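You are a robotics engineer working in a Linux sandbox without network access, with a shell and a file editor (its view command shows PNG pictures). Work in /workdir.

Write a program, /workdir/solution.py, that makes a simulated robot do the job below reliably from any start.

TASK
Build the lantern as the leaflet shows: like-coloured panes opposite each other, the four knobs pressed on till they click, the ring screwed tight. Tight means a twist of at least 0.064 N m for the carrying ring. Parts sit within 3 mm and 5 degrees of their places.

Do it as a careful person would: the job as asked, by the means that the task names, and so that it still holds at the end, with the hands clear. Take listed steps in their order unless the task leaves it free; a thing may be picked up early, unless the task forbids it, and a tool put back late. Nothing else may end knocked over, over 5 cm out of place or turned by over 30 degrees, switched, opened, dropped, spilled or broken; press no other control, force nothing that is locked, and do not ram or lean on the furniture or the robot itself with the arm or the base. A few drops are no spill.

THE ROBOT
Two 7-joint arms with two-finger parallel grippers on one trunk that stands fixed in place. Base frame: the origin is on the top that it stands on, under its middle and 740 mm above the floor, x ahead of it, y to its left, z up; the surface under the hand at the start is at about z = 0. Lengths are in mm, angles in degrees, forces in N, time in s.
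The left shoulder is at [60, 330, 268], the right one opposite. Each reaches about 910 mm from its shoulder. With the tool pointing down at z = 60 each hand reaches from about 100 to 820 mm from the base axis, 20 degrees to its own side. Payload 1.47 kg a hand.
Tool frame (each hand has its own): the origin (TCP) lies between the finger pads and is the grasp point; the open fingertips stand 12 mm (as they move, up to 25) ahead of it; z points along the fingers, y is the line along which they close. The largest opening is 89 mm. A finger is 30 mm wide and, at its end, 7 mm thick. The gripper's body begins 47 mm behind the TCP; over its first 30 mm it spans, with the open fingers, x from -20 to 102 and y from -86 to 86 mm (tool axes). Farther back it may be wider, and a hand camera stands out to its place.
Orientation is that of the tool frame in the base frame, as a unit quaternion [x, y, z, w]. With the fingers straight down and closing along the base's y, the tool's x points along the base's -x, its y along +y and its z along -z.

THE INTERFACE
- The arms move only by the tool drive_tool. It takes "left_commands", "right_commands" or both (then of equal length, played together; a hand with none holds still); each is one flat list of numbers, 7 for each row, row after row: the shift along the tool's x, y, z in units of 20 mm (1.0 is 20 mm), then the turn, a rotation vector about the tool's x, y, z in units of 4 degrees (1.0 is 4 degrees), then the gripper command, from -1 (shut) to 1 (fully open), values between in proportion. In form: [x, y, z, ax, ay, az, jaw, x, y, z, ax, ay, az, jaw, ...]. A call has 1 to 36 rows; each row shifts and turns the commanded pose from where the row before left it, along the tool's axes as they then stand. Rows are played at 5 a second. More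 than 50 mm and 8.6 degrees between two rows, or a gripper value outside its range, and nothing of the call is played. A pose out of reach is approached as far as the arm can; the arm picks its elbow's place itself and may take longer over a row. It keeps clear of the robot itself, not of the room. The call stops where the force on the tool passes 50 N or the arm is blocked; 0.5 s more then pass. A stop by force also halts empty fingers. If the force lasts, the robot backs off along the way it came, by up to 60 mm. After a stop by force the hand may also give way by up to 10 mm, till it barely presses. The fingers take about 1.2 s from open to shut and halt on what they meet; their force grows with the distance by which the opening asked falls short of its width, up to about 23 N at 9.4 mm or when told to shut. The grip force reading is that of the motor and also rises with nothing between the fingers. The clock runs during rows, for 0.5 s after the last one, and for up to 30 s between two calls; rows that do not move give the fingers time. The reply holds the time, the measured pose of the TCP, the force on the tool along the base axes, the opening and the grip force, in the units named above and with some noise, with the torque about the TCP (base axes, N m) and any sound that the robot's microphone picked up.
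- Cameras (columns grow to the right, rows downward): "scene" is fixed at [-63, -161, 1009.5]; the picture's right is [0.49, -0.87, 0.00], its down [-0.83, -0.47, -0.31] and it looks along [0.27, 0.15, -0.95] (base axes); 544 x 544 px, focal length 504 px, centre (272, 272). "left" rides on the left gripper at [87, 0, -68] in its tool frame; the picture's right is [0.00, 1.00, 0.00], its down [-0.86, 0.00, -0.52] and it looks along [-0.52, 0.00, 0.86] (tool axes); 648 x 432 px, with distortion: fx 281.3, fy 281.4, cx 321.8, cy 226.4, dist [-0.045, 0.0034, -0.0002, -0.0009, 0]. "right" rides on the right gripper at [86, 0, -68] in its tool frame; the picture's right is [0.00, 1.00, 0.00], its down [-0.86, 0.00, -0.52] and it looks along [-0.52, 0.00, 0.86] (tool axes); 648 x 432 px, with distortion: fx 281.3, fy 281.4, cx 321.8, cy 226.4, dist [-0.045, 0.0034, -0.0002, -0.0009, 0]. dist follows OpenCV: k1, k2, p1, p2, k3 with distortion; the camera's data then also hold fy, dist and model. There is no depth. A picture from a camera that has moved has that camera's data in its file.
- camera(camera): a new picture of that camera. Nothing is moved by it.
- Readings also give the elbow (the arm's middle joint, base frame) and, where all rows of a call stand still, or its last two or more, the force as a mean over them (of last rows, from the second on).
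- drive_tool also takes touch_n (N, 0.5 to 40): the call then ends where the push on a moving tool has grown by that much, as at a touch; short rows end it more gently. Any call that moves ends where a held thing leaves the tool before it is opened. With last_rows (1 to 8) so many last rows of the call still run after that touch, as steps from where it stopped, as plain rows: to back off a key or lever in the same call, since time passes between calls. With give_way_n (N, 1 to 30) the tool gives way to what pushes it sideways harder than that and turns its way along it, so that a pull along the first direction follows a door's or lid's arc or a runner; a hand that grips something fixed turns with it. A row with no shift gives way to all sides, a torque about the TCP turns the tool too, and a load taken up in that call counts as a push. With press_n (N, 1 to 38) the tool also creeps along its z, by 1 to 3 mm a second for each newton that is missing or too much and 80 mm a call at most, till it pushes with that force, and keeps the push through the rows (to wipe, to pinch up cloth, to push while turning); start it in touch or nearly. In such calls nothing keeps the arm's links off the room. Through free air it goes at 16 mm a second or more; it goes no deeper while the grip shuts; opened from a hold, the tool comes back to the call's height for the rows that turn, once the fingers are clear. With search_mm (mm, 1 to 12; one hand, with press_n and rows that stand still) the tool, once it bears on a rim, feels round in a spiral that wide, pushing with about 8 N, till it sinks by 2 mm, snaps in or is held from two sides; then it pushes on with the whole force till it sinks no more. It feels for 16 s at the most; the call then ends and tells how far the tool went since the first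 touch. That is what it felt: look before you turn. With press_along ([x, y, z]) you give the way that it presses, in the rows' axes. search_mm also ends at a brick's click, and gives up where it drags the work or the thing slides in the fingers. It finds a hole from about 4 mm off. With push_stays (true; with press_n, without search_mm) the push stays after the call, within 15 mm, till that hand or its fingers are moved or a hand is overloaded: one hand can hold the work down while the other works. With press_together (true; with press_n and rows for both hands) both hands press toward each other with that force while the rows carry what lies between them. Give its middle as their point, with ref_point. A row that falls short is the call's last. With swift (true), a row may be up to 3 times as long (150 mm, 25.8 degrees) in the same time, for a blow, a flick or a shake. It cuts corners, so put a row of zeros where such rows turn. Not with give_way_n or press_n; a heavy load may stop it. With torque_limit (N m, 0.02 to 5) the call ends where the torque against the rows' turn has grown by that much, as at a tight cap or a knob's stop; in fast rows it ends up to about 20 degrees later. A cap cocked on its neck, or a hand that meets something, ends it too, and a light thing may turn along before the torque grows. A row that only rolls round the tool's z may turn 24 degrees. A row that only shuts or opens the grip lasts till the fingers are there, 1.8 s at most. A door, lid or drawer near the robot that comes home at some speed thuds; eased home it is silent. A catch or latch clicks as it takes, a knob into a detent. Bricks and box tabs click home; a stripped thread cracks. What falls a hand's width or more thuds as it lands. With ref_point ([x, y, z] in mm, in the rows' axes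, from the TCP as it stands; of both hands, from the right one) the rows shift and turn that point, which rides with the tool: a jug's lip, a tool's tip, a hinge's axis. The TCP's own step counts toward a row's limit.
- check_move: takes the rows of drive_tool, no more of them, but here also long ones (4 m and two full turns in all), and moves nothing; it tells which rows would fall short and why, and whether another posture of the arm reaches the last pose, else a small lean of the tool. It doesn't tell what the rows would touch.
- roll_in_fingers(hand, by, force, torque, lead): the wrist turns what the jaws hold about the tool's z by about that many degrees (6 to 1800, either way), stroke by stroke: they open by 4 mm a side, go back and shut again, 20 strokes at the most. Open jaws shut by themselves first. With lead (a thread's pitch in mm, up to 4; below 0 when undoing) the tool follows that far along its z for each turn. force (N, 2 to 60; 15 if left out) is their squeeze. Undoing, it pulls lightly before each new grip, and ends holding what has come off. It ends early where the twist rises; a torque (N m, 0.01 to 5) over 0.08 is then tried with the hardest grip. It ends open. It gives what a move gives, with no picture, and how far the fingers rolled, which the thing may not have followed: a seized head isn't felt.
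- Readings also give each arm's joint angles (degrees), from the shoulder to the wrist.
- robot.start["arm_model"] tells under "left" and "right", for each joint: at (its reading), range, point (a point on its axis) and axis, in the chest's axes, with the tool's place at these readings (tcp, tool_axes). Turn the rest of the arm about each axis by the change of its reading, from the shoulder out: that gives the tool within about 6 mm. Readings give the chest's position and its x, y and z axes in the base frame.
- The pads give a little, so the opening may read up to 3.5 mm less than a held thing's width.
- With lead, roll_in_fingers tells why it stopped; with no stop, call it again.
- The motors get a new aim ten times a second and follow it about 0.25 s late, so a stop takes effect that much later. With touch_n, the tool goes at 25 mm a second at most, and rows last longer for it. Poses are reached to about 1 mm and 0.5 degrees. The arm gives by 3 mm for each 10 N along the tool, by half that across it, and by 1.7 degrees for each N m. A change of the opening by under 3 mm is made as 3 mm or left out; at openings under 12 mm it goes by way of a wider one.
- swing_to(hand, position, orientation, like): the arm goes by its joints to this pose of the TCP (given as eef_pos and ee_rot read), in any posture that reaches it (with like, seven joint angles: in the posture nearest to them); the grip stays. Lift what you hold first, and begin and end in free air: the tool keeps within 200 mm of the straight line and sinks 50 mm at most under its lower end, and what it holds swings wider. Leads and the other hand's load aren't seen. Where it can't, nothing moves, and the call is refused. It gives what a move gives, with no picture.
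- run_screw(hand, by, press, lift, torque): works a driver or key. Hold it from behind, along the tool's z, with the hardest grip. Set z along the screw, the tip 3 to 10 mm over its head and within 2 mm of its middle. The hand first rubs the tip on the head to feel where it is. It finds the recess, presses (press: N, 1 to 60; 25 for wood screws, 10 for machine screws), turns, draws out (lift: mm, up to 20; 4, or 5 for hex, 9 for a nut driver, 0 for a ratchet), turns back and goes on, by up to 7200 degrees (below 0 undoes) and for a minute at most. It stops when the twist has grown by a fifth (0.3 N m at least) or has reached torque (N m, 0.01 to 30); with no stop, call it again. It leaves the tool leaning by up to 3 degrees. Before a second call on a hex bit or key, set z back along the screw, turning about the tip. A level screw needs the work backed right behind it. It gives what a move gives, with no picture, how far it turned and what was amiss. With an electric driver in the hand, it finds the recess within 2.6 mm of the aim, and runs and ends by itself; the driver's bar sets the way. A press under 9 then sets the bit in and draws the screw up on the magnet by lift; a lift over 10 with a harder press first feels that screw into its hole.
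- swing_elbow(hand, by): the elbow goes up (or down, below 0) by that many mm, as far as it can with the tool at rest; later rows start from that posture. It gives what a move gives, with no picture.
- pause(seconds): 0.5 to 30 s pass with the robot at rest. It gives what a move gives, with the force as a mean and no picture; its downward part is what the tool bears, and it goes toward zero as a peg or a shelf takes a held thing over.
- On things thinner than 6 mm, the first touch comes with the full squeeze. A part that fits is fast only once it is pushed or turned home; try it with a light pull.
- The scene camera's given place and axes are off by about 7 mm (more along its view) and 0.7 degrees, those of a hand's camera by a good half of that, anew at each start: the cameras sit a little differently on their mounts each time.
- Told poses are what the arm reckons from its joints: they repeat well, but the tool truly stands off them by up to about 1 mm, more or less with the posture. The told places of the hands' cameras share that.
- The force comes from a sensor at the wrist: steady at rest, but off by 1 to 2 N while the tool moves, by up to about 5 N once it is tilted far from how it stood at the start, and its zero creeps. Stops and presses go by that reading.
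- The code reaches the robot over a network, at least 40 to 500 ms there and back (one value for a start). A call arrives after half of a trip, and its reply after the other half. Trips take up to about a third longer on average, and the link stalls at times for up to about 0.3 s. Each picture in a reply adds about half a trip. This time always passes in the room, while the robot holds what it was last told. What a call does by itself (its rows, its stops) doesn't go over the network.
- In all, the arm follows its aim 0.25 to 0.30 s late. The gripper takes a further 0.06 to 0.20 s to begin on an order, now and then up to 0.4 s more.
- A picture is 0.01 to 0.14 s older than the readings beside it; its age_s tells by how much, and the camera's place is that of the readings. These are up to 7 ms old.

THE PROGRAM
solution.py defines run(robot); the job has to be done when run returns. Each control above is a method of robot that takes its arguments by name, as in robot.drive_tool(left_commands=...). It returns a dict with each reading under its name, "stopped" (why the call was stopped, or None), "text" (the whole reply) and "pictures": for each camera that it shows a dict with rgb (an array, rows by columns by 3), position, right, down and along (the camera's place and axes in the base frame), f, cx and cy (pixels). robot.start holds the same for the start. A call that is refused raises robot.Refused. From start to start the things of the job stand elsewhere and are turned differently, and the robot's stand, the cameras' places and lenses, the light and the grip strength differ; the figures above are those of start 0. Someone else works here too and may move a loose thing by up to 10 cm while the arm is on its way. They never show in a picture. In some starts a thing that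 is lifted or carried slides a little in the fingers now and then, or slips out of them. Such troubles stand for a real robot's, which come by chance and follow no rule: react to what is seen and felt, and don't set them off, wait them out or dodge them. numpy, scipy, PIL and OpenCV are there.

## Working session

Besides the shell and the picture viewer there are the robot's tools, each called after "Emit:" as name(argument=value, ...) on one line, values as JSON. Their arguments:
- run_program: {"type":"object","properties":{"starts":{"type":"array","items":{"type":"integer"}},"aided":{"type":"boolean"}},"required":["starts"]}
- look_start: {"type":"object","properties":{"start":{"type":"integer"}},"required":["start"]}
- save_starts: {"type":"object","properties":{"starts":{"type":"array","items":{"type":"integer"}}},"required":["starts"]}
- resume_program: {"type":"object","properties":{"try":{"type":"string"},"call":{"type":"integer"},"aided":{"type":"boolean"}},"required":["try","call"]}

Start 0 reads:
time: 0.0
left_eef_pos: [369.3, 133.7, 304.5]
left_ee_rot: [0.0, 1.0, 0.001, 0.0]
left_wrist_force: [0.0, 0.0, 0.0]
left_ft_torque: [0.0, 0.0, 0.0]
left_opening: 88.8
left_finger_force: 0.1
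left_joint angles: [61.1, -24.3, -23.6, 125.8, -9.8, 76.9, -138.3]
left_elbow: [40.9, 407.0, 555.1]
right_eef_pos: [373.9, -117.4, 366.5]
right_ee_rot: [0.0, 1.0, 0.001, 0.001]
right_wrist_force: [0.0, 0.0, 0.0]
right_ft_torque: [0.0, 0.0, 0.0]
right_opening: 88.8
right_finger_force: 0.1
right_joint angles: [59.2, -20.3, -20.1, 113.1, -6.8, 86.0, -139.2]
right_elbow: [47.0, -386.9, 560.1]
chest position: [-0.1, -0.1, 268.1]
chest axes: [[1.0, -0.0002, 0.0], [0.0002, 1.0, 0.0], [0.0, 0.0, 1.0]]
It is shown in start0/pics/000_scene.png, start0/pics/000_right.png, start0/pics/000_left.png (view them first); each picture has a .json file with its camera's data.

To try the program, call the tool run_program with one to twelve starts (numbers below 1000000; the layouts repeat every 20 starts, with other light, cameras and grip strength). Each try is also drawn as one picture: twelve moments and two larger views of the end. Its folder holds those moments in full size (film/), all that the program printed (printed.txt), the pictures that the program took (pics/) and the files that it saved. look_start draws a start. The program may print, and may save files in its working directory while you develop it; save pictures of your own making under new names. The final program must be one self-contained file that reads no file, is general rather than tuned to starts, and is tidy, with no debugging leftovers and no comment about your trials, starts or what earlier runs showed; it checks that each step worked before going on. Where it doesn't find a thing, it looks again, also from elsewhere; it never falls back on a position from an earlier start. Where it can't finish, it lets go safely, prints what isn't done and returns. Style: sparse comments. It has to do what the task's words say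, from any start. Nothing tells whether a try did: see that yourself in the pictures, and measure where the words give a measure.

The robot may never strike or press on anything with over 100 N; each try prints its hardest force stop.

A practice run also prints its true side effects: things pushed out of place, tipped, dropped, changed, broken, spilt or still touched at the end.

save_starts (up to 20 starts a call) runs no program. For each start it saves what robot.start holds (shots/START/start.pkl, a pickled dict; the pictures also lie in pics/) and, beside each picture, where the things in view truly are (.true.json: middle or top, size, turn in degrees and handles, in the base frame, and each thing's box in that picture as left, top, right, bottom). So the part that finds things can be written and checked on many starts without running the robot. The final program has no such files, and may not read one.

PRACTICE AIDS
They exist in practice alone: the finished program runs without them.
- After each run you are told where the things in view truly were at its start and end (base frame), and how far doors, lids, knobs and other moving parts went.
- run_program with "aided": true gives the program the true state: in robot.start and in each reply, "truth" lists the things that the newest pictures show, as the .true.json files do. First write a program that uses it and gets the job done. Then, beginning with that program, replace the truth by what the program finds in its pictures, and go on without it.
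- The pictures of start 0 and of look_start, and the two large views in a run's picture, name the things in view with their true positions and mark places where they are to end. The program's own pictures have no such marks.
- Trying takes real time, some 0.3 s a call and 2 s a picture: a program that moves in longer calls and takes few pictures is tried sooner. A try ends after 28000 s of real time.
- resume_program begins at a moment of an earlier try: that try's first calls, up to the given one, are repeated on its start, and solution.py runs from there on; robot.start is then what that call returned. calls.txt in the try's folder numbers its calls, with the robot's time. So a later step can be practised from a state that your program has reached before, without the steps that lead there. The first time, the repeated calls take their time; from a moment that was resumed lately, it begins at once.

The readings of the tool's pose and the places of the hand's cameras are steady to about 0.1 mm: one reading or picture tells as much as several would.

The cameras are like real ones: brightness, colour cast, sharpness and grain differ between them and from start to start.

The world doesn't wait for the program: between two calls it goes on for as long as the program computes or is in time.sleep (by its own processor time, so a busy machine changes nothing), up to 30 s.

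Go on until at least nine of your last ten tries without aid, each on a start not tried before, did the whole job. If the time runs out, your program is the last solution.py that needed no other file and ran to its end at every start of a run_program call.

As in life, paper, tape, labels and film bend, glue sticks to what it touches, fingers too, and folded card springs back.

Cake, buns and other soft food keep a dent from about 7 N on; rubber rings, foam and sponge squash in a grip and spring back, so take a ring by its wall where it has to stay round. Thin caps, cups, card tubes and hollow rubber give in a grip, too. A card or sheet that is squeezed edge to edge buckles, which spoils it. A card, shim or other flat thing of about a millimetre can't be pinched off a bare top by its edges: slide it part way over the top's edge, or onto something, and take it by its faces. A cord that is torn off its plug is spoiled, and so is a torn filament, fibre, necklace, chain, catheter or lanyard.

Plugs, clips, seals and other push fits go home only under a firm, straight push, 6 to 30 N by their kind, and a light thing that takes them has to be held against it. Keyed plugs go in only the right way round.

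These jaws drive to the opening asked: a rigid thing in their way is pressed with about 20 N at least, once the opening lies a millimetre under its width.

```bash
cd /workdir; ls -laR . | head -50; for f in start0/pics/*.json; do echo $f; cat $f; echo; done; nproc; free -g
```

```text
.:
total 16
drwxr-xr-x  4 agent agent 4096 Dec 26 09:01 .
drwxr-xr-x 22 root  root  4096 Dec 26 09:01 ..
drwxr-xr-x  2 agent agent 4096 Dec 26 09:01 pics
drwxr-xr-x  3 agent agent 4096 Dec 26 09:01 start0

./pics:
total 8
drwxr-xr-x 2 agent agent 4096 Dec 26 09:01 .
drwxr-xr-x 4 agent agent 4096 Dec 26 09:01 ..

./start0:
total 12
drwxr-xr-x 3 agent agent 4096 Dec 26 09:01 .
drwxr-xr-x 4 agent agent 4096 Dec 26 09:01 ..
drwxr-xr-x 2 agent agent 4096 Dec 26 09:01 pics

./start0/pics:
total 1148
drwxr-xr-x 2 agent agent   4096 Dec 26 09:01 .
drwxr-xr-x 3 agent agent   4096 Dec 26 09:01 ..
-rw-r--r-- 1 agent agent    272 Jan  1  1970 000_left.json
-rw-r--r-- 1 agent agent 370203 Jan  1  1970 000_left.png
-rw-r--r-- 1 agent agent    271 Jan  1  1970 000_right.json
-rw-r--r-- 1 agent agent 385618 Jan  1  1970 000_right.png
-rw-r--r-- 1 agent agent    196 Jan  1  1970 000_scene.json
-rw-r--r-- 1 agent agent 390197 Jan  1  1970 000_scene.png
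start0/pics/000_left.json
{"position": [282.0, 132.7, 372.7], "right": [-0.0008, 1.0, 0.0018], "down": [0.8556, -0.0002, 0.5177], "along": [0.5177, 0.0019, -0.8556], "f": 281.3, "cx": 321.8, "cy": 226.4, "fy": 281.4, "dist": [-0.045, 0.0034, -0.0002, -0.0009, 0], "model": "radial", "age_s": 0.025}
start0/pics/000_right.json
{"position": [285.7, -117.1, 434.8], "right": [0.0006, 1.0, 0.002], "down": [0.8553, -0.0015, 0.5182], "along": [0.5182, 0.0014, -0.8553], "f": 281.3, "cx": 321.8, "cy": 226.4, "fy": 281.4, "dist": [-0.045, 0.0034, -0.0002, -0.0009, 0], "model": "radial", "age_s": 0.048}
start0/pics/000_scene.json
{"position": [-63.0, -161.0, 1009.5], "right": [0.4894, -0.8721, 0.0], "down": [-0.8304, -0.466, -0.3055], "along": [0.2664, 0.1495, -0.9522], "f": 504.3, "cx": 272.0, "cy": 272.0, "age_s": 0.082}
2
               total        used        free      shared  buff/cache   available
Mem:               3           0           3           0           0           3
Swap:              0           0           0
```

View /workdir/start0/pics/000_scene.png

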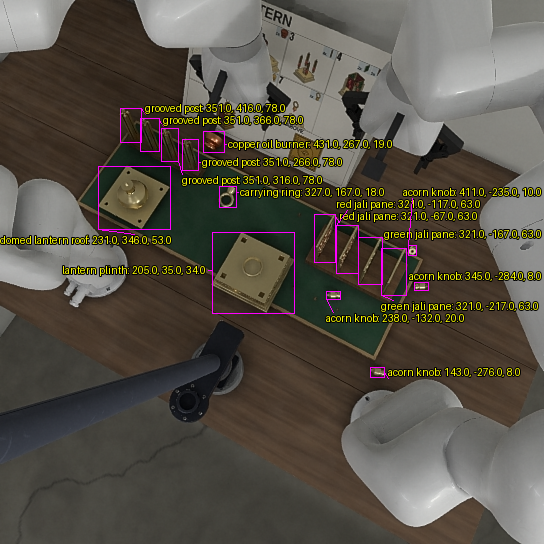

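View /workdir/start0/pics/000_right.png

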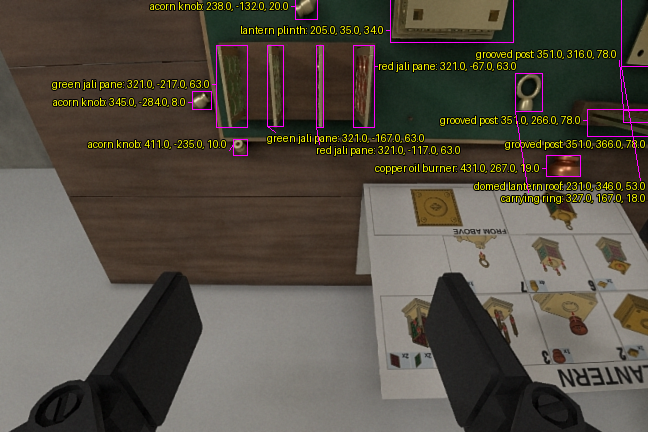

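View /workdir/start0/pics/000_left.png

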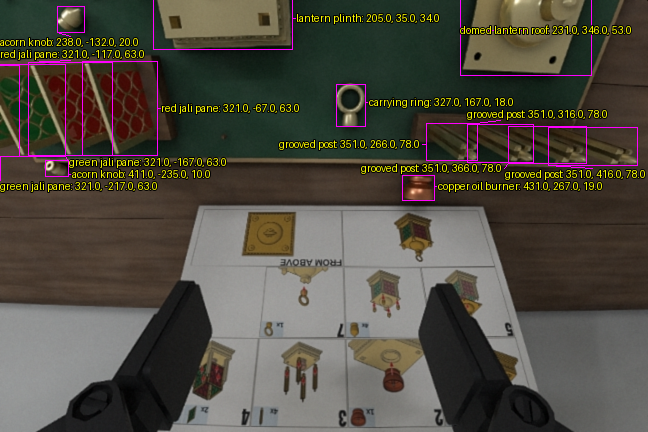

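Emit:
save_starts(starts=[0,1,2,3,4,5,6,7,8,9,10,11,12,13,14,15,16,17,18,19])

```text
shots/0: start.pkl, pics/000_scene.true.json, pics/000_right.true.json, pics/000_left.true.json
shots/1: start.pkl, pics/000_scene.true.json, pics/000_right.true.json, pics/000_left.true.json
shots/2: start.pkl, pics/000_scene.true.json, pics/000_right.true.json, pics/000_left.true.json
shots/3: start.pkl, pics/000_scene.true.json, pics/000_right.true.json, pics/000_left.true.json
shots/4: start.pkl, pics/000_scene.true.json, pics/000_right.true.json, pics/000_left.true.json
shots/5: start.pkl, pics/000_scene.true.json, pics/000_right.true.json, pics/000_left.true.json
shots/6: start.pkl, pics/000_scene.true.json, pics/000_right.true.json, pics/000_left.true.json
shots/7: start.pkl, pics/000_scene.true.json, pics/000_right.true.json, pics/000_left.true.json
shots/8: start.pkl, pics/000_scene.true.json, pics/000_right.true.json, pics/000_left.true.json
shots/9: start.pkl, pics/000_scene.true.json, pics/000_right.true.json, pics/000_left.true.json
shots/10: start.pkl, pics/000_scene.true.json, pics/000_right.true.json, pics/000_left.true.json
shots/11: start.pkl, pics/000_scene.true.json, pics/000_right.true.json, pics/000_left.true.json
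shots/12: start.pkl, pics/000_scene.true.json, pics/000_right.true.json, pics/000_left.true.json
shots/13: start.pkl, pics/000_scene.true.json, pics/000_right.true.json, pics/000_left.true.json
shots/14: start.pkl, pics/000_scene.true.json, pics/000_right.true.json, pics/000_left.true.json
shots/15: start.pkl, pics/000_scene.true.json, pics/000_right.true.json, pics/000_left.true.json
shots/16: start.pkl, pics/000_scene.true.json, pics/000_right.true.json, pics/000_left.true.json
shots/17: start.pkl, pics/000_scene.true.json, pics/000_right.true.json, pics/000_left.true.json
shots/18: start.pkl, pics/000_scene.true.json, pics/000_right.true.json, pics/000_left.true.json
shots/19: start.pkl, pics/000_scene.true.json, pics/000_right.true.json, pics/000_left.true.json
```

```bash
cd /workdir; ls shots/0 shots/0/pics; cat shots/0/pics/000_scene.true.json; echo; python3 -c "
import pickle
s=pickle.load(open('shots/0/start.pkl','rb'))
for k,v in s.items():
    if k=='pictures':
        for c,p in v.items():
            print(c,{a:(b if a!='rgb' else b.shape) for a,b in p.items()})
    else: print(k,repr(v))
"; python3 -V; pip list 2>/dev/null
```

```text
shots/0:
pics
start.pkl

shots/0/pics:
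000_left.json
000_left.png
000_left.true.json
000_right.json
000_right.png
000_right.true.json
000_scene.json
000_scene.png
000_scene.true.json
{"time_s": 0.0, "things": [{"name": "lantern plinth", "centre": [205.0, 35.0, 34.0], "size": [128.0, 128.0, 43.0], "yaw": -179.0, "tilt": 0, "foot_top_z": [12.0, 55.0], "box": [212, 232, 294, 313]}, {"name": "copper oil burner", "centre": [431.0, 267.0, 19.0], "size": [42.0, 42.0, 32.0], "yaw": -70.0, "tilt": 75, "foot_top_z": [-14.0, 51.0], "box": [203, 131, 224, 152]}, {"name": "grooved post", "centre": [351.0, 416.0, 78.0], "size": [14.0, 14.0, 124.0], "yaw": -90.0, "tilt": 0, "foot_top_z": [16.0, 140.0], "box": [120, 108, 141, 142]}, {"name": "red jali pane", "centre": [321.0, -67.0, 63.0], "size": [78.0, 3.0, 93.0], "yaw": 0.0, "tilt": 2, "foot_top_z": [16.0, 109.0], "box": [314, 214, 335, 262]}, {"name": "grooved post", "centre": [351.0, 366.0, 78.0], "size": [14.0, 14.0, 124.0], "yaw": -90.0, "tilt": 0, "foot_top_z": [16.0, 140.0], "box": [140, 118, 159, 151]}, {"name": "green jali pane", "centre": [321.0, -167.0, 63.0], "size": [78.0, 3.0, 93.0], "yaw": 0.0, "tilt": 2, "foot_top_z": [16.0, 109.0], "box": [358, 237, 382, 284]}, {"name": "grooved post", "centre": [351.0, 316.0, 78.0], "size": [14.0, 14.0, 124.0], "yaw": -90.0, "tilt": 0, "foot_top_z": [16.0, 140.0], "box": [161, 128, 178, 161]}, {"name": "red jali pane", "centre": [321.0, -117.0, 63.0], "size": [78.0, 3.0, 93.0], "yaw": 0.0, "tilt": 2, "foot_top_z": [16.0, 109.0], "box": [336, 225, 358, 273]}, {"name": "grooved post", "centre": [351.0, 266.0, 78.0], "size": [14.0, 14.0, 124.0], "yaw": -90.0, "tilt": 0, "foot_top_z": [16.0, 140.0], "box": [182, 139, 198, 170]}, {"name": "green jali pane", "centre": [321.0, -217.0, 63.0], "size": [78.0, 3.0, 93.0], "yaw": 0.0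, "tilt": 2, "foot_top_z": [16.0, 109.0], "box": [381, 248, 406, 295]}, {"name": "domed lantern roof", "centre": [231.0, 346.0, 53.0], "size": [112.0, 112.0, 65.0], "yaw": -90.0, "tilt": 0, "foot_top_z": [20.0, 85.0], "box": [98, 166, 170, 229]}, {"name": "acorn knob", "centre": [411.0, -235.0, 10.0], "size": [16.0, 16.0, 26.0], "yaw": -8.0, "tilt": 137, "foot_top_z": [-6.0, 26.0], "box": [408, 245, 416, 255]}, {"name": "acorn knob", "centre": [143.0, -276.0, 8.0], "size": [16.0, 16.0, 26.0], "yaw": -167.0, "tilt": 87, "foot_top_z": [-4.0, 20.0], "box": [370, 367, 384, 377]}, {"name": "acorn knob", "centre": [238.0, -132.0, 20.0], "size": [16.0, 16.0, 26.0], "yaw": -138.0, "tilt": 87, "foot_top_z": [10.0, 30.0], "box": [326, 291, 340, 299]}, {"name": "acorn knob", "centre": [345.0, -284.0, 8.0], "size": [16.0, 16.0, 26.0], "yaw": 120.0, "tilt": 87, "foot_top_z": [0.0, 17.0], "box": [414, 282, 428, 290]}, {"name": "carrying ring", "centre": [327.0, 167.0, 18.0], "size": [36.0, 19.0, 48.0], "yaw": -89.0, "tilt": 99, "foot_top_z": [5.0, 31.0], "box": [219, 186, 236, 207]}]}
stopped None
text 'time: 0.0\nleft_eef_pos: [369.3, 133.7, 304.5]\nleft_ee_rot: [0.0, 1.0, 0.001, 0.0]\nleft_wrist_force: [0.0, 0.0, 0.0]\nleft_ft_torque: [0.0, 0.0, 0.0]\nleft_opening: 88.8\nleft_finger_force: 0.1\nleft_joint angles: [61.1, -24.3, -23.6, 125.8, -9.8, 76.9, -138.3]\nleft_elbow: [40.9, 407.0, 555.1]\nright_eef_pos: [373.9, -117.4, 366.5]\nright_ee_rot: [0.0, 1.0, 0.001, 0.001]\nright_wrist_force: [0.0, 0.0, 0.0]\nright_ft_torque: [0.0, 0.0, 0.0]\nright_opening: 88.8\nright_finger_force: 0.1\nright_joint angles: [59.2, -20.3, -20.1, 113.1, -6.8, 86.0, -139.2]\nright_elbow: [47.0, -386.9, 560.1]\nchest position: [-0.1, -0.1, 268.1]\nchest axes: [[1.0, -0.0002, 0.0], [0.0002, 1.0, 0.0], [0.0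, 0.0, 1.0]]'
time 0.0
left_eef_pos [369.3, 133.7, 304.5]
left_ee_rot [0.0, 1.0, 0.001, 0.0]
left_wrist_force [0.0, 0.0, 0.0]
left_ft_torque [0.0, 0.0, 0.0]
left_opening 88.8
left_finger_force 0.1
left_joint angles [61.1, -24.3, -23.6, 125.8, -9.8, 76.9, -138.3]
left_elbow [40.9, 407.0, 555.1]
right_eef_pos [373.9, -117.4, 366.5]
right_ee_rot [0.0, 1.0, 0.001, 0.001]
right_wrist_force [0.0, 0.0, 0.0]
right_ft_torque [0.0, 0.0, 0.0]
right_opening 88.8
right_finger_force 0.1
right_joint angles [59.2, -20.3, -20.1, 113.1, -6.8, 86.0, -139.2]
right_elbow [47.0, -386.9, 560.1]
chest position [-0.1, -0.1, 268.1]
chest axes [[1.0, -0.0002, 0.0], [0.0002, 1.0, 0.0], [0.0, 0.0, 1.0]]
scene {'position': array([ -63. , -161. , 1009.5]), 'right': array([ 0.4894, -0.8721,  0.    ]), 'down': array([-0.8304, -0.466 , -0.3055]), 'along': array([ 0.2664,  0.1495, -0.9522]), 'f': 504.3, 'cx': 272.0, 'cy': 272.0, 'age_s': 0.082, 'rgb': (544, 544, 3)}
right {'position': array([ 285.7, -117.1,  434.8]), 'right': array([6.e-04, 1.e+00, 2.e-03]), 'down': array([ 0.8553, -0.0015,  0.5182]), 'along': array([ 0.5182,  0.0014, -0.8553]), 'f': 281.3, 'cx': 321.8, 'cy': 226.4, 'fy': 281.4, 'dist': array([-0.045 ,  0.0034, -0.0002, -0.0009,  0.    ]), 'model': 'radial', 'age_s': 0.048, 'rgb': (432, 648, 3)}
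left {'position': array([282. , 132.7, 372.7]), 'right': array([-8.0e-04,  1.0e+00,  1.8e-03]), 'down': array([ 8.556e-01, -2.000e-04,  5.177e-01]), 'along': array([ 0.5177,  0.0019, -0.8556]), 'f': 281.3, 'cx': 321.8, 'cy': 226.4, 'fy': 281.4, 'dist': array([-0.045 ,  0.0034, -0.0002, -0.0009,  0.    ]), 'model': 'radial', 'age_s': 0.025, 'rgb': (432, 648, 3)}
arm_model {'left': {'at': [61.09, -24.32, -23.55, 125.8, -9.82, 76.91, -138.27], 'range': [[-175.0, 175.0], [-116.0, 118.0], [-175.0, 175.0], [-3.0, 181.0], [-175.0, 175.0], [-95.0, 178.0], [-175.0, 175.0]], 'point': [[60.0, 330.0, 0.0], [60.0, 330.0, 0.0], [1.7, 435.6, 267.0], [41.2, 407.4, 286.9], [312.1, 184.0, 283.5], [312.1, 184.0, 283.5], [369.0, 133.6, 186.5]], 'axis': [[0.0, 0.0, -1.0], [0.8754, 0.4835, 0.0], [0.1991, -0.3605, -0.9113], [0.6263, 0.762, -0.1646], [-0.7277, 0.6472, 0.227], [0.6648, 0.747, 0.0015], [-0.0006, -0.0015, 1.0]], 'slides': [False, False, False, False, False, False, False], 'tcp': [369.1, 133.8, 36.7], 'tool_axes': [[-1.0, -0.001, -0.0006], [-0.001, 1.0, 0.0015], [0.0006, 0.0015, -1.0]]}, 'right': {'at': [59.22, -20.3, -20.11, 113.13, -6.84, 85.95, -139.25], 'range': [[-175.0, 175.0], [-116.0, 118.0], [-175.0, 175.0], [-3.0, 181.0], [-175.0, 175.0], [-95.0, 178.0], [-175.0, 175.0]], 'point': [[60.0, -330.0, 0.0], [60.0, -330.0, 0.0], [8.0, -417.3, 274.8], [47.2, -386.8, 291.9], [316.1, -167.4, 345.1], [316.1, -167.4, 345.1], [373.8, -117.6, 248.3]], 'axis': [[0.0, 0.0, 1.0], [-0.8592, 0.5117, 0.0], [-0.1775, -0.2981, 0.9379], [-0.6418, 0.7575, 0.1193], [0.7558, 0.6512, -0.0688], [-0.6527, 0.7576, 0.0004], [0.0011, 0.0015, -1.0]], 'slides': [False, False, False, False, False, False, False], 'tcp': [373.9, -117.4, 98.5], 'tool_axes': [[-1.0, 0.0001, -0.0011], [0.0001, 1.0, 0.0015], [0.0011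, 0.0015, -1.0]]}}
Python 3.13.15
```

```bash
cd /workdir; python3 -c "
import cv2,numpy as np,scipy;print(cv2.__version__,np.__version__,scipy.__version__)
ims=[cv2.imread(f'shots/{i}/pics/000_scene.png') for i in range(20)]
for k in range(4):
    g=ims[k*6:k*6+6]
    while len(g)<6: g.append(np.zeros_like(ims[0]))
    cv2.imwrite(f'pics/sc{k}.png',np.vstack([np.hstack(g[:3]),np.hstack(g[3:])]))
l=cv2.imread('shots/0/pics/000_left.png')
cv2.imwrite('pics/l0.png',cv2.resize(cv2.rotate(l,cv2.ROTATE_180),None,fx=2.5,fy=2.5,interpolation=cv2.INTER_CUBIC))
"
python3 - <<'E'
import json
for i in range(20):
    T={}
    for c in ['scene','left','right']:
        for t in json.load(open(f'/workdir/shots/{i}/pics/000_{c}.true.json'))['things']:
            T[(t['name'],tuple(t['centre']))]=t
    print('---',i,len(T))
    for k in sorted(T):
        t=T[k]; print('  ',t['name'],t['centre'],t['size'],t['yaw'],t['tilt'])
E
```

```text
4.12.0 2.3.5 1.16.1
--- 0 16
   acorn knob [143.0, -276.0, 8.0] [16.0, 16.0, 26.0] -167.0 87
   acorn knob [238.0, -132.0, 20.0] [16.0, 16.0, 26.0] -138.0 87
   acorn knob [345.0, -284.0, 8.0] [16.0, 16.0, 26.0] 120.0 87
   acorn knob [411.0, -235.0, 10.0] [16.0, 16.0, 26.0] -8.0 137
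   carrying ring [327.0, 167.0, 18.0] [36.0, 19.0, 48.0] -89.0 99
   copper oil burner [431.0, 267.0, 19.0] [42.0, 42.0, 32.0] -70.0 75
   domed lantern roof [231.0, 346.0, 53.0] [112.0, 112.0, 65.0] -90.0 0
   green jali pane [321.0, -217.0, 63.0] [78.0, 3.0, 93.0] 0.0 2
   green jali pane [321.0, -167.0, 63.0] [78.0, 3.0, 93.0] 0.0 2
   grooved post [351.0, 266.0, 78.0] [14.0, 14.0, 124.0] -90.0 0
   grooved post [351.0, 316.0, 78.0] [14.0, 14.0, 124.0] -90.0 0
   grooved post [351.0, 366.0, 78.0] [14.0, 14.0, 124.0] -90.0 0
   grooved post [351.0, 416.0, 78.0] [14.0, 14.0, 124.0] -90.0 0
   lantern plinth [205.0, 35.0, 34.0] [128.0, 128.0, 43.0] -179.0 0
   red jali pane [321.0, -117.0, 63.0] [78.0, 3.0, 93.0] 0.0 2
   red jali pane [321.0, -67.0, 63.0] [78.0, 3.0, 93.0] 0.0 2
--- 1 16
   acorn knob [249.0, -13.0, 20.0] [16.0, 16.0, 26.0] 153.0 87
   acorn knob [285.0, -111.0, 20.0] [16.0, 16.0, 26.0] 146.0 87
   acorn knob [298.0, -226.0, 8.0] [16.0, 16.0, 26.0] -47.0 87
   acorn knob [303.0, 14.0, 20.0] [16.0, 16.0, 26.0] -160.0 87
   carrying ring [339.0, 303.0, 18.0] [36.0, 19.0, 48.0] -147.0 99
   copper oil burner [398.0, 159.0, 28.0] [42.0, 42.0, 32.0] -170.0 0
   domed lantern roof [274.0, 398.0, 53.0] [112.0, 112.0, 65.0] -89.0 0
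   green jali pane [374.0, -114.0, 63.0] [78.0, 3.0, 93.0] 1.0 2
   green jali pane [375.0, -164.0, 63.0] [78.0, 3.0, 93.0] 1.0 2
   grooved post [393.0, 470.0, 78.0] [14.0, 14.0, 124.0] -89.0 0
   grooved post [394.0, 420.0, 78.0] [14.0, 14.0, 124.0] -89.0 0
   grooved post [395.0, 370.0, 78.0] [14.0, 14.0, 124.0] -89.0 0
   grooved post [396.0, 320.0, 78.0] [14.0, 14.0, 124.0] -89.0 0
   lantern plinth [226.0, 157.0, 34.0] [128.0, 128.0, 43.0] 46.0 0
   red jali pane [372.0, -14.0, 63.0] [78.0, 3.0, 93.0] 1.0 2
   red jali pane [373.0, -64.0, 63.0] [78.0, 3.0, 93.0] 1.0 2
--- 2 16
   acorn knob [169.0, -44.0, 20.0] [16.0, 16.0, 26.0] 179.0 87
   acorn knob [223.0, -235.0, 20.0] [16.0, 16.0, 26.0] -145.0 87
   acorn knob [251.0, -87.0, 20.0] [16.0, 16.0, 26.0] -116.0 87
   acorn knob [267.0, -327.0, 8.0] [16.0, 16.0, 26.0] -103.0 87
   carrying ring [408.0, 128.0, 13.0] [36.0, 19.0, 48.0] -121.0 79
   copper oil burner [350.0, 30.0, 28.0] [42.0, 42.0, 32.0] -147.0 0
   domed lantern roof [227.0, 298.0, 53.0] [112.0, 112.0, 65.0] -89.0 0
   green jali pane [324.0, -264.0, 63.0] [78.0, 3.0, 93.0] 1.0 2
   green jali pane [324.0, -214.0, 63.0] [78.0, 3.0, 93.0] 1.0 2
   grooved post [347.0, 319.0, 78.0] [14.0, 14.0, 124.0] -89.0 0
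   grooved post [347.0, 369.0, 78.0] [14.0, 14.0, 124.0] -89.0 0
   grooved post [348.0, 219.0, 78.0] [14.0, 14.0, 124.0] -89.0 0
   grooved post [348.0, 269.0, 78.0] [14.0, 14.0, 124.0] -89.0 0
   lantern plinth [189.0, 138.0, 34.0] [128.0, 128.0, 43.0] -116.0 0
   red jali pane [323.0, -164.0, 63.0] [78.0, 3.0, 93.0] 1.0 2
   red jali pane [323.0, -114.0, 63.0] [78.0, 3.0, 93.0] 1.0 2
--- 3 16
   acorn knob [188.0, 116.0, 8.0] [16.0, 16.0, 26.0] 122.0 87
   acorn knob [195.0, 147.0, 8.0] [16.0, 16.0, 26.0] 88.0 87
   acorn knob [305.0, -236.0, 20.0] [16.0, 16.0, 26.0] -100.0 87
   acorn knob [406.0, -250.0, 20.0] [16.0, 16.0, 26.0] -94.0 87
   carrying ring [434.0, 115.0, 18.0] [36.0, 19.0, 48.0] 74.0 100
   copper oil burner [341.0, 179.0, 28.0] [42.0, 42.0, 32.0] 150.0 0
   domed lantern roof [281.0, 346.0, 53.0] [112.0, 112.0, 65.0] -90.0 0
   green jali pane [372.0, -222.0, 62.0] [78.0, 3.0, 93.0] 0.0 4
   green jali pane [372.0, -172.0, 62.0] [78.0, 3.0, 93.0] 0.0 4
   grooved post [401.0, 266.0, 78.0] [14.0, 14.0, 124.0] -90.0 0
   grooved post [401.0, 316.0, 78.0] [14.0, 14.0, 124.0] -90.0 0
   grooved post [401.0, 366.0, 78.0] [14.0, 14.0, 124.0] -90.0 0
   grooved post [401.0, 416.0, 78.0] [14.0, 14.0, 124.0] -90.0 0
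   lantern plinth [194.0, -71.0, 31.0] [128.0, 128.0, 43.0] -177.0 8
   red jali pane [371.0, -122.0, 62.0] [78.0, 3.0, 93.0] 0.0 5
   red jali pane [371.0, -72.0, 62.0] [78.0, 3.0, 93.0] 0.0 5
--- 4 16
   acorn knob [200.0, 3.0, 8.0] [16.0, 16.0, 26.0] -158.0 87
   acorn knob [207.0, -156.0, 8.0] [16.0, 16.0, 26.0] -100.0 87
   acorn knob [274.0, -247.0, 20.0] [16.0, 16.0, 26.0] 145.0 87
   acorn knob [458.0, -239.0, 20.0] [16.0, 16.0, 26.0] 180.0 87
   carrying ring [452.0, 268.0, 15.0] [36.0, 19.0, 48.0] 37.0 110
   copper oil burner [349.0, 24.0, 28.0] [42.0, 42.0, 32.0] 111.0 0
   domed lantern roof [278.0, 342.0, 53.0] [112.0, 112.0, 65.0] -88.0 0
   green jali pane [383.0, -169.0, 63.0] [78.0, 3.0, 93.0] 2.0 2
   green jali pane [385.0, -219.0, 63.0] [78.0, 3.0, 93.0] 2.0 2
   grooved post [395.0, 415.0, 78.0] [14.0, 14.0, 124.0] -88.0 0
   grooved post [397.0, 365.0, 78.0] [14.0, 14.0, 124.0] -88.0 0
   grooved post [398.0, 315.0, 78.0] [14.0, 14.0, 124.0] -88.0 0
   grooved post [400.0, 265.0, 78.0] [14.0, 14.0, 124.0] -88.0 0
   lantern plinth [232.0, 163.0, 34.0] [128.0, 128.0, 43.0] 37.0 0
   red jali pane [380.0, -69.0, 63.0] [78.0, 3.0, 93.0] 2.0 2
   red jali pane [382.0, -119.0, 63.0] [78.0, 3.0, 93.0] 2.0 2
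--- 5 16
   acorn knob [184.0, -99.0, 20.0] [16.0, 16.0, 26.0] 117.0 87
   acorn knob [218.0, 96.0, 20.0] [16.0, 16.0, 26.0] -102.0 87
   acorn knob [249.0, -141.0, 20.0] [16.0, 16.0, 26.0] 119.0 87
   acorn knob [267.0, -355.0, 20.0] [16.0, 16.0, 26.0] -136.0 87
   carrying ring [282.0, 118.0, 18.0] [36.0, 19.0, 48.0] 133.0 99
   copper oil burner [421.0, 190.0, 19.0] [42.0, 42.0, 32.0] -82.0 76
   domed lantern roof [222.0, 242.0, 53.0] [112.0, 112.0, 65.0] -89.0 0
   green jali pane [325.0, -269.0, 63.0] [78.0, 3.0, 93.0] 1.0 2
   green jali pane [326.0, -319.0, 63.0] [78.0, 3.0, 93.0] 1.0 2
   grooved post [340.0, 315.0, 78.0] [14.0, 14.0, 124.0] -89.0 0
   grooved post [342.0, 265.0, 78.0] [14.0, 14.0, 124.0] -89.0 0
   grooved post [343.0, 215.0, 78.0] [14.0, 14.0, 124.0] -89.0 0
   grooved post [344.0, 165.0, 78.0] [14.0, 14.0, 124.0] -89.0 0
   lantern plinth [238.0, -8.0, 34.0] [128.0, 128.0, 43.0] -89.0 0
   red jali pane [323.0, -169.0, 63.0] [78.0, 3.0, 93.0] 1.0 2
   red jali pane [324.0, -219.0, 63.0] [78.0, 3.0, 93.0] 1.0 2
--- 6 16
   acorn knob [227.0, -166.0, 20.0] [16.0, 16.0, 26.0] -31.0 87
   acorn knob [283.0, -19.0, 20.0] [16.0, 16.0, 26.0] 35.0 87
   acorn knob [303.0, -174.0, 20.0] [16.0, 16.0, 26.0] -23.0 87
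   acorn knob [307.0, -106.0, 20.0] [16.0, 16.0, 26.0] -59.0 87
   carrying ring [466.0, 294.0, 6.0] [36.0, 19.0, 48.0] 12.0 99
   copper oil burner [435.0, 11.0, 28.0] [42.0, 42.0, 32.0] -167.0 0
   domed lantern roof [281.0, 346.0, 53.0] [112.0, 112.0, 65.0] -90.0 0
   green jali pane [371.0, -221.0, 63.0] [78.0, 3.0, 93.0] 0.0 3
   green jali pane [371.0, -171.0, 63.0] [78.0, 3.0, 93.0] 0.0 3
   grooved post [401.0, 266.0, 78.0] [14.0, 14.0, 124.0] -90.0 0
   grooved post [401.0, 316.0, 78.0] [14.0, 14.0, 124.0] -90.0 0
   grooved post [401.0, 366.0, 78.0] [14.0, 14.0, 124.0] -90.0 0
   grooved post [401.0, 416.0, 78.0] [14.0, 14.0, 124.0] -90.0 0
   lantern plinth [266.0, 114.0, 34.0] [128.0, 128.0, 43.0] 28.0 0
   red jali pane [371.0, -121.0, 63.0] [78.0, 3.0, 93.0] 0.0 3
   red jali pane [371.0, -71.0, 63.0] [78.0, 3.0, 93.0] 0.0 3
--- 7 16
   acorn knob [193.0, -186.0, 8.0] [16.0, 16.0, 26.0] 111.0 87
   acorn knob [268.0, -127.0, 20.0] [16.0, 16.0, 26.0] -157.0 87
   acorn knob [408.0, -265.0, 20.0] [16.0, 16.0, 26.0] -141.0 87
   acorn knob [476.0, -226.0, 8.0] [16.0, 16.0, 26.0] -12.0 92
   carrying ring [400.0, 188.0, 18.0] [36.0, 19.0, 48.0] 17.0 99
   copper oil burner [488.0, 229.0, 19.0] [42.0, 42.0, 32.0] 50.0 76
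   domed lantern roof [293.0, 338.0, 53.0] [112.0, 112.0, 65.0] -91.0 0
   green jali pane [370.0, -227.0, 63.0] [78.0, 3.0, 93.0] -1.0 2
   green jali pane [371.0, -177.0, 63.0] [78.0, 3.0, 93.0] -1.0 2
   grooved post [411.0, 256.0, 78.0] [14.0, 14.0, 124.0] -91.0 0
   grooved post [413.0, 305.0, 78.0] [14.0, 14.0, 124.0] -91.0 0
   grooved post [414.0, 355.0, 78.0] [14.0, 14.0, 124.0] -91.0 0
   grooved post [415.0, 405.0, 78.0] [14.0, 14.0, 124.0] -91.0 0
   lantern plinth [241.0, 86.0, 34.0] [128.0, 128.0, 43.0] 37.0 0
   red jali pane [372.0, -127.0, 63.0] [78.0, 3.0, 93.0] -1.0 2
   red jali pane [373.0, -77.0, 63.0] [78.0, 3.0, 93.0] -1.0 2
--- 8 16
   acorn knob [184.0, -237.0, 20.0] [16.0, 16.0, 26.0] 35.0 87
   acorn knob [204.0, -293.0, 20.0] [16.0, 16.0, 26.0] 76.0 87
   acorn knob [255.0, -210.0, 20.0] [16.0, 16.0, 26.0] -76.0 87
   acorn knob [362.0, -402.0, 20.0] [16.0, 16.0, 26.0] 139.0 87
   carrying ring [404.0, -76.0, 13.0] [36.0, 19.0, 48.0] 108.0 120
   copper oil burner [421.0, 44.0, 19.0] [42.0, 42.0, 32.0] -67.0 76
   domed lantern roof [224.0, 195.0, 53.0] [112.0, 112.0, 65.0] -89.0 0
   green jali pane [324.0, -316.0, 63.0] [78.0, 3.0, 93.0] 1.0 2
   green jali pane [325.0, -366.0, 63.0] [78.0, 3.0, 93.0] 1.0 2
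   grooved post [342.0, 268.0, 78.0] [14.0, 14.0, 124.0] -89.0 0
   grooved post [343.0, 218.0, 78.0] [14.0, 14.0, 124.0] -89.0 0
   grooved post [344.0, 168.0, 78.0] [14.0, 14.0, 124.0] -89.0 0
   grooved post [345.0, 118.0, 78.0] [14.0, 14.0, 124.0] -89.0 0
   lantern plinth [221.0, -78.0, 34.0] [128.0, 128.0, 43.0] -55.0 0
   red jali pane [322.0, -216.0, 63.0] [78.0, 3.0, 93.0] 1.0 2
   red jali pane [323.0, -266.0, 63.0] [78.0, 3.0, 93.0] 1.0 2
--- 9 16
   acorn knob [154.0, -241.0, 9.0] [16.0, 16.0, 26.0] -171.0 131
   acorn knob [189.0, -70.0, 20.0] [16.0, 16.0, 26.0] 173.0 87
   acorn knob [219.0, 137.0, 20.0] [16.0, 16.0, 26.0] 124.0 87
   acorn knob [257.0, -111.0, 20.0] [16.0, 16.0, 26.0] 168.0 87
   carrying ring [364.0, 68.0, 18.0] [36.0, 19.0, 48.0] 56.0 99
   copper oil burner [391.0, -67.0, 28.0] [42.0, 42.0, 32.0] -38.0 0
   domed lantern roof [220.0, 290.0, 53.0] [112.0, 112.0, 65.0] -88.0 0
   green jali pane [326.0, -220.0, 63.0] [78.0, 3.0, 93.0] 2.0 2
   green jali pane [328.0, -270.0, 63.0] [78.0, 3.0, 93.0] 2.0 2
   grooved post [338.0, 364.0, 78.0] [14.0, 14.0, 124.0] -88.0 0
   grooved post [340.0, 314.0, 78.0] [14.0, 14.0, 124.0] -88.0 0
   grooved post [341.0, 264.0, 78.0] [14.0, 14.0, 124.0] -88.0 0
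   grooved post [343.0, 214.0, 78.0] [14.0, 14.0, 124.0] -88.0 0
   lantern plinth [238.0, 41.0, 34.0] [128.0, 128.0, 43.0] -88.0 0
   red jali pane [323.0, -120.0, 63.0] [78.0, 3.0, 93.0] 2.0 2
   red jali pane [325.0, -170.0, 63.0] [78.0, 3.0, 93.0] 2.0 2
--- 10 16
   acorn knob [192.0, -123.0, 8.0] [16.0, 16.0, 26.0] 61.0 87
   acorn knob [231.0, -98.0, 20.0] [16.0, 16.0, 26.0] 179.0 87
   acorn knob [271.0, -130.0, 20.0] [16.0, 16.0, 26.0] 115.0 87
   acorn knob [279.0, -98.0, 20.0] [16.0, 16.0, 26.0] -39.0 87
   carrying ring [343.0, 217.0, 18.0] [36.0, 19.0, 48.0] -62.0 99
   copper oil burner [355.0, 123.0, 28.0] [42.0, 42.0, 32.0] -112.0 0
   domed lantern roof [281.0, 346.0, 53.0] [112.0, 112.0, 65.0] -90.0 0
   green jali pane [371.0, -217.0, 63.0] [78.0, 3.0, 93.0] 0.0 2
   green jali pane [371.0, -167.0, 63.0] [78.0, 3.0, 93.0] 0.0 2
   grooved post [401.0, 266.0, 78.0] [14.0, 14.0, 124.0] -90.0 0
   grooved post [401.0, 316.0, 78.0] [14.0, 14.0, 124.0] -90.0 0
   grooved post [401.0, 366.0, 78.0] [14.0, 14.0, 124.0] -90.0 0
   grooved post [401.0, 416.0, 78.0] [14.0, 14.0, 124.0] -90.0 0
   lantern plinth [196.0, 47.0, 32.0] [128.0, 128.0, 43.0] -13.0 8
   red jali pane [371.0, -117.0, 63.0] [78.0, 3.0, 93.0] 0.0 2
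   red jali pane [371.0, -67.0, 63.0] [78.0, 3.0, 93.0] 0.0 2
--- 11 16
   acorn knob [196.0, -233.0, 8.0] [16.0, 16.0, 26.0] 158.0 87
   acorn knob [215.0, -159.0, 20.0] [16.0, 16.0, 26.0] 162.0 87
   acorn knob [309.0, -274.0, 11.0] [16.0, 16.0, 26.0] -59.0 67
   acorn knob [439.0, -284.0, 8.0] [16.0, 16.0, 26.0] 64.0 87
   carrying ring [404.0, -26.0, 18.0] [36.0, 19.0, 48.0] -109.0 99
   copper oil burner [323.0, 154.0, 28.0] [42.0, 42.0, 32.0] 146.0 0
   domed lantern roof [281.0, 346.0, 53.0] [112.0, 112.0, 65.0] -90.0 0
   green jali pane [371.0, -217.0, 63.0] [78.0, 3.0, 93.0] 0.0 2
   green jali pane [371.0, -167.0, 63.0] [78.0, 3.0, 93.0] 0.0 2
   grooved post [401.0, 266.0, 78.0] [14.0, 14.0, 124.0] -90.0 0
   grooved post [401.0, 316.0, 78.0] [14.0, 14.0, 124.0] -90.0 0
   grooved post [401.0, 366.0, 78.0] [14.0, 14.0, 124.0] -90.0 0
   grooved post [401.0, 416.0, 78.0] [14.0, 14.0, 124.0] -90.0 0
   lantern plinth [253.0, 33.0, 34.0] [128.0, 128.0, 43.0] 12.0 0
   red jali pane [371.0, -117.0, 63.0] [78.0, 3.0, 93.0] 0.0 2
   red jali pane [371.0, -67.0, 63.0] [78.0, 3.0, 93.0] 0.0 2
--- 12 16
   acorn knob [225.0, -61.0, 20.0] [16.0, 16.0, 26.0] -153.0 87
   acorn knob [380.0, -259.0, 20.0] [16.0, 16.0, 26.0] -118.0 87
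   acorn knob [442.0, -258.0, 20.0] [16.0, 16.0, 26.0] -160.0 87
   carrying ring [457.0, -133.0, 14.0] [36.0, 19.0, 48.0] 40.0 114
   copper oil burner [417.0, 97.0, 28.0] [42.0, 42.0, 32.0] -3.0 0
   domed lantern roof [281.0, 346.0, 53.0] [112.0, 112.0, 65.0] -90.0 0
   green jali pane [371.0, -217.0, 63.0] [78.0, 3.0, 93.0] 0.0 2
   green jali pane [371.0, -167.0, 63.0] [78.0, 3.0, 93.0] 0.0 2
   grooved post [401.0, 266.0, 78.0] [14.0, 14.0, 124.0] -90.0 0
   grooved post [401.0, 316.0, 78.0] [14.0, 14.0, 124.0] -90.0 0
   grooved post [401.0, 366.0, 78.0] [14.0, 14.0, 124.0] -90.0 0
   grooved post [401.0, 416.0, 78.0] [14.0, 14.0, 124.0] -90.0 0
   lantern plinth [296.0, 64.0, 34.0] [128.0, 128.0, 43.0] -170.0 0
   lantern set board [331.0, 96.0, 16.0] [720.0, 240.0, 32.0] -90.0 0
   red jali pane [371.0, -117.0, 63.0] [78.0, 3.0, 93.0] 0.0 2
   red jali pane [371.0, -67.0, 63.0] [78.0, 3.0, 93.0] 0.0 2
--- 13 16
   acorn knob [272.0, -59.0, 20.0] [16.0, 16.0, 26.0] 157.0 87
   acorn knob [295.0, -190.0, 20.0] [16.0, 16.0, 26.0] 77.0 87
   acorn knob [315.0, -140.0, 20.0] [16.0, 16.0, 26.0] 168.0 87
   acorn knob [447.0, -241.0, 20.0] [16.0, 16.0, 26.0] -138.0 87
   carrying ring [448.0, 11.0, 18.0] [36.0, 19.0, 48.0] 173.0 99
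   copper oil burner [442.0, 147.0, 28.0] [42.0, 42.0, 32.0] 90.0 0
   domed lantern roof [281.0, 246.0, 53.0] [112.0, 112.0, 65.0] -90.0 0
   green jali pane [371.0, -317.0, 63.0] [78.0, 3.0, 93.0] 0.0 2
   green jali pane [371.0, -267.0, 63.0] [78.0, 3.0, 93.0] 0.0 2
   grooved post [401.0, 166.0, 78.0] [14.0, 14.0, 124.0] -90.0 0
   grooved post [401.0, 216.0, 78.0] [14.0, 14.0, 124.0] -90.0 0
   grooved post [401.0, 266.0, 78.0] [14.0, 14.0, 124.0] -90.0 0
   grooved post [401.0, 316.0, 78.0] [14.0, 14.0, 124.0] -90.0 0
   lantern plinth [241.0, 97.0, 34.0] [128.0, 128.0, 43.0] 98.0 0
   red jali pane [371.0, -217.0, 63.0] [78.0, 3.0, 93.0] 0.0 2
   red jali pane [371.0, -167.0, 63.0] [78.0, 3.0, 93.0] 0.0 2
--- 14 16
   acorn knob [143.0, -240.0, 8.0] [16.0, 16.0, 26.0] -166.0 87
   acorn knob [212.0, -337.0, 20.0] [16.0, 16.0, 26.0] 146.0 87
   acorn knob [270.0, -117.0, 20.0] [16.0, 16.0, 26.0] 160.0 87
   acorn knob [395.0, -285.0, 20.0] [16.0, 16.0, 26.0] 98.0 87
   carrying ring [360.0, -10.0, 18.0] [36.0, 19.0, 48.0] 30.0 99
   copper oil burner [384.0, 81.0, 28.0] [42.0, 42.0, 32.0] -122.0 0
   domed lantern roof [231.0, 246.0, 53.0] [112.0, 112.0, 65.0] -90.0 0
   green jali pane [321.0, -317.0, 63.0] [78.0, 3.0, 93.0] 0.0 2
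   green jali pane [321.0, -267.0, 63.0] [78.0, 3.0, 93.0] 0.0 2
   grooved post [351.0, 166.0, 78.0] [14.0, 14.0, 124.0] -90.0 0
   grooved post [351.0, 216.0, 78.0] [14.0, 14.0, 124.0] -90.0 0
   grooved post [351.0, 266.0, 78.0] [14.0, 14.0, 124.0] -90.0 0
   grooved post [351.0, 316.0, 78.0] [14.0, 14.0, 124.0] -90.0 0
   lantern plinth [168.0, 66.0, 34.0] [128.0, 128.0, 43.0] 113.0 0
   red jali pane [321.0, -217.0, 63.0] [78.0, 3.0, 93.0] 0.0 2
   red jali pane [321.0, -167.0, 63.0] [78.0, 3.0, 93.0] 0.0 2
--- 15 16
   acorn knob [168.0, -154.0, 20.0] [16.0, 16.0, 26.0] -147.0 87
   acorn knob [173.0, -352.0, 20.0] [16.0, 16.0, 26.0] -60.0 87
   acorn knob [202.0, -264.0, 20.0] [16.0, 16.0, 26.0] 88.0 87
   acorn knob [223.0, 101.0, 20.0] [16.0, 16.0, 26.0] -145.0 87
   carrying ring [410.0, -148.0, 13.0] [36.0, 19.0, 48.0] 139.0 118
   copper oil burner [434.0, -80.0, 18.0] [42.0, 42.0, 32.0] 111.0 77
   domed lantern roof [231.0, 246.0, 53.0] [112.0, 112.0, 65.0] -90.0 0
   green jali pane [321.0, -317.0, 63.0] [78.0, 3.0, 93.0] 0.0 2
   green jali pane [321.0, -267.0, 63.0] [78.0, 3.0, 93.0] 0.0 2
   grooved post [351.0, 166.0, 78.0] [14.0, 14.0, 124.0] -90.0 0
   grooved post [351.0, 216.0, 78.0] [14.0, 14.0, 124.0] -90.0 0
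   grooved post [351.0, 266.0, 78.0] [14.0, 14.0, 124.0] -90.0 0
   grooved post [351.0, 316.0, 78.0] [14.0, 14.0, 124.0] -90.0 0
   lantern plinth [241.0, -4.0, 34.0] [128.0, 128.0, 43.0] -90.0 0
   red jali pane [321.0, -217.0, 63.0] [78.0, 3.0, 93.0] 0.0 2
   red jali pane [321.0, -167.0, 63.0] [78.0, 3.0, 93.0] 0.0 2
--- 16 15
   acorn knob [226.0, -298.0, 8.0] [16.0, 16.0, 26.0] -39.0 92
   carrying ring [338.0, 59.0, 18.0] [36.0, 19.0, 48.0] 146.0 99
   copper oil burner [282.0, 244.0, 28.0] [42.0, 42.0, 32.0] 118.0 0
   domed lantern roof [238.0, 338.0, 53.0] [112.0, 112.0, 65.0] -88.0 0
   green jali pane [347.0, -171.0, 63.0] [78.0, 3.0, 93.0] 2.0 2
   green jali pane [349.0, -221.0, 63.0] [78.0, 3.0, 93.0] 2.0 2
   grooved post [356.0, 413.0, 78.0] [14.0, 14.0, 124.0] -88.0 0
   grooved post [358.0, 363.0, 78.0] [14.0, 14.0, 124.0] -88.0 0
   grooved post [359.0, 313.0, 78.0] [14.0, 14.0, 124.0] -88.0 0
   grooved post [361.0, 263.0, 78.0] [14.0, 14.0, 124.0] -88.0 0
   jali lantern leaflet [558.0, 43.0, 133.0] [420.0, 193.0, 265.0] -93.0 0
   lantern plinth [153.0, 186.0, 31.0] [128.0, 128.0, 43.0] 102.0 7
   lantern set board [297.0, 90.0, 16.0] [720.0, 240.0, 32.0] -88.0 0
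   red jali pane [343.0, -71.0, 63.0] [78.0, 3.0, 93.0] 2.0 2
   red jali pane [345.0, -121.0, 63.0] [78.0, 3.0, 93.0] 2.0 2
--- 17 16
   acorn knob [176.0, -153.0, 20.0] [16.0, 16.0, 26.0] -103.0 87
   acorn knob [191.0, -68.0, 20.0] [16.0, 16.0, 26.0] -120.0 87
   acorn knob [276.0, -339.0, 20.0] [16.0, 16.0, 26.0] 175.0 87
   acorn knob [392.0, -337.0, 20.0] [16.0, 16.0, 26.0] -167.0 87
   carrying ring [406.0, 194.0, 15.0] [36.0, 19.0, 48.0] -104.0 76
   copper oil burner [338.0, 117.0, 28.0] [42.0, 42.0, 32.0] 153.0 0
   domed lantern roof [233.0, 254.0, 53.0] [112.0, 112.0, 65.0] -89.0 0
   green jali pane [328.0, -309.0, 63.0] [78.0, 3.0, 93.0] 1.0 2
   green jali pane [328.0, -259.0, 63.0] [78.0, 3.0, 93.0] 1.0 2
   grooved post [352.0, 325.0, 78.0] [14.0, 14.0, 124.0] -89.0 0
   grooved post [353.0, 225.0, 78.0] [14.0, 14.0, 124.0] -89.0 0
   grooved post [353.0, 275.0, 78.0] [14.0, 14.0, 124.0] -89.0 0
   grooved post [354.0, 175.0, 78.0] [14.0, 14.0, 124.0] -89.0 0
   lantern plinth [182.0, 49.0, 34.0] [128.0, 128.0, 43.0] 57.0 0
   red jali pane [327.0, -209.0, 63.0] [78.0, 3.0, 93.0] 1.0 2
   red jali pane [327.0, -159.0, 63.0] [78.0, 3.0, 93.0] 1.0 2
--- 18 16
   acorn knob [183.0, -107.0, 8.0] [16.0, 16.0, 26.0] -137.0 87
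   acorn knob [183.0, -74.0, 8.0] [16.0, 16.0, 26.0] 162.0 92
   acorn knob [230.0, -144.0, 20.0] [16.0, 16.0, 26.0] -33.0 87
   acorn knob [272.0, -15.0, 20.0] [16.0, 16.0, 26.0] -24.0 87
   carrying ring [455.0, 221.0, 14.0] [36.0, 19.0, 48.0] 41.0 115
   copper oil burner [479.0, -171.0, 19.0] [42.0, 42.0, 32.0] -81.0 76
   domed lantern roof [281.0, 296.0, 53.0] [112.0, 112.0, 65.0] -90.0 0
   green jali pane [371.0, -267.0, 63.0] [78.0, 3.0, 93.0] 0.0 2
   green jali pane [371.0, -217.0, 63.0] [78.0, 3.0, 93.0] 0.0 2
   grooved post [401.0, 216.0, 78.0] [14.0, 14.0, 124.0] -90.0 0
   grooved post [401.0, 266.0, 78.0] [14.0, 14.0, 124.0] -90.0 0
   grooved post [401.0, 316.0, 78.0] [14.0, 14.0, 124.0] -90.0 0
   grooved post [401.0, 366.0, 78.0] [14.0, 14.0, 124.0] -90.0 0
   lantern plinth [306.0, 141.0, 34.0] [128.0, 128.0, 43.0] -97.0 0
   red jali pane [371.0, -167.0, 63.0] [78.0, 3.0, 93.0] 0.0 2
   red jali pane [371.0, -117.0, 63.0] [78.0, 3.0, 93.0] 0.0 2
--- 19 16
   acorn knob [166.0, 24.0, 8.0] [16.0, 16.0, 26.0] 9.0 87
   acorn knob [212.0, -244.0, 20.0] [16.0, 16.0, 26.0] 137.0 87
   acorn knob [308.0, 65.0, 20.0] [16.0, 16.0, 26.0] -104.0 87
   acorn knob [438.0, -254.0, 20.0] [16.0, 16.0, 26.0] -96.0 87
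   carrying ring [462.0, -99.0, 13.0] [36.0, 19.0, 48.0] 55.0 120
   copper oil burner [478.0, 171.0, 18.0] [42.0, 42.0, 32.0] 42.0 76
   domed lantern roof [281.0, 346.0, 53.0] [112.0, 112.0, 65.0] -90.0 0
   green jali pane [371.0, -217.0, 63.0] [78.0, 3.0, 93.0] 0.0 2
   green jali pane [371.0, -167.0, 63.0] [78.0, 3.0, 93.0] 0.0 2
   grooved post [401.0, 266.0, 78.0] [14.0, 14.0, 124.0] -90.0 0
   grooved post [401.0, 316.0, 78.0] [14.0, 14.0, 124.0] -90.0 0
   grooved post [401.0, 366.0, 78.0] [14.0, 14.0, 124.0] -90.0 0
   grooved post [401.0, 416.0, 78.0] [14.0, 14.0, 124.0] -90.0 0
   lantern plinth [218.0, 174.0, 34.0] [128.0, 128.0, 43.0] 7.0 0
   red jali pane [371.0, -117.0, 63.0] [78.0, 3.0, 93.0] 0.0 2
   red jali pane [371.0, -67.0, 63.0] [78.0, 3.0, 93.0] 0.0 2
```

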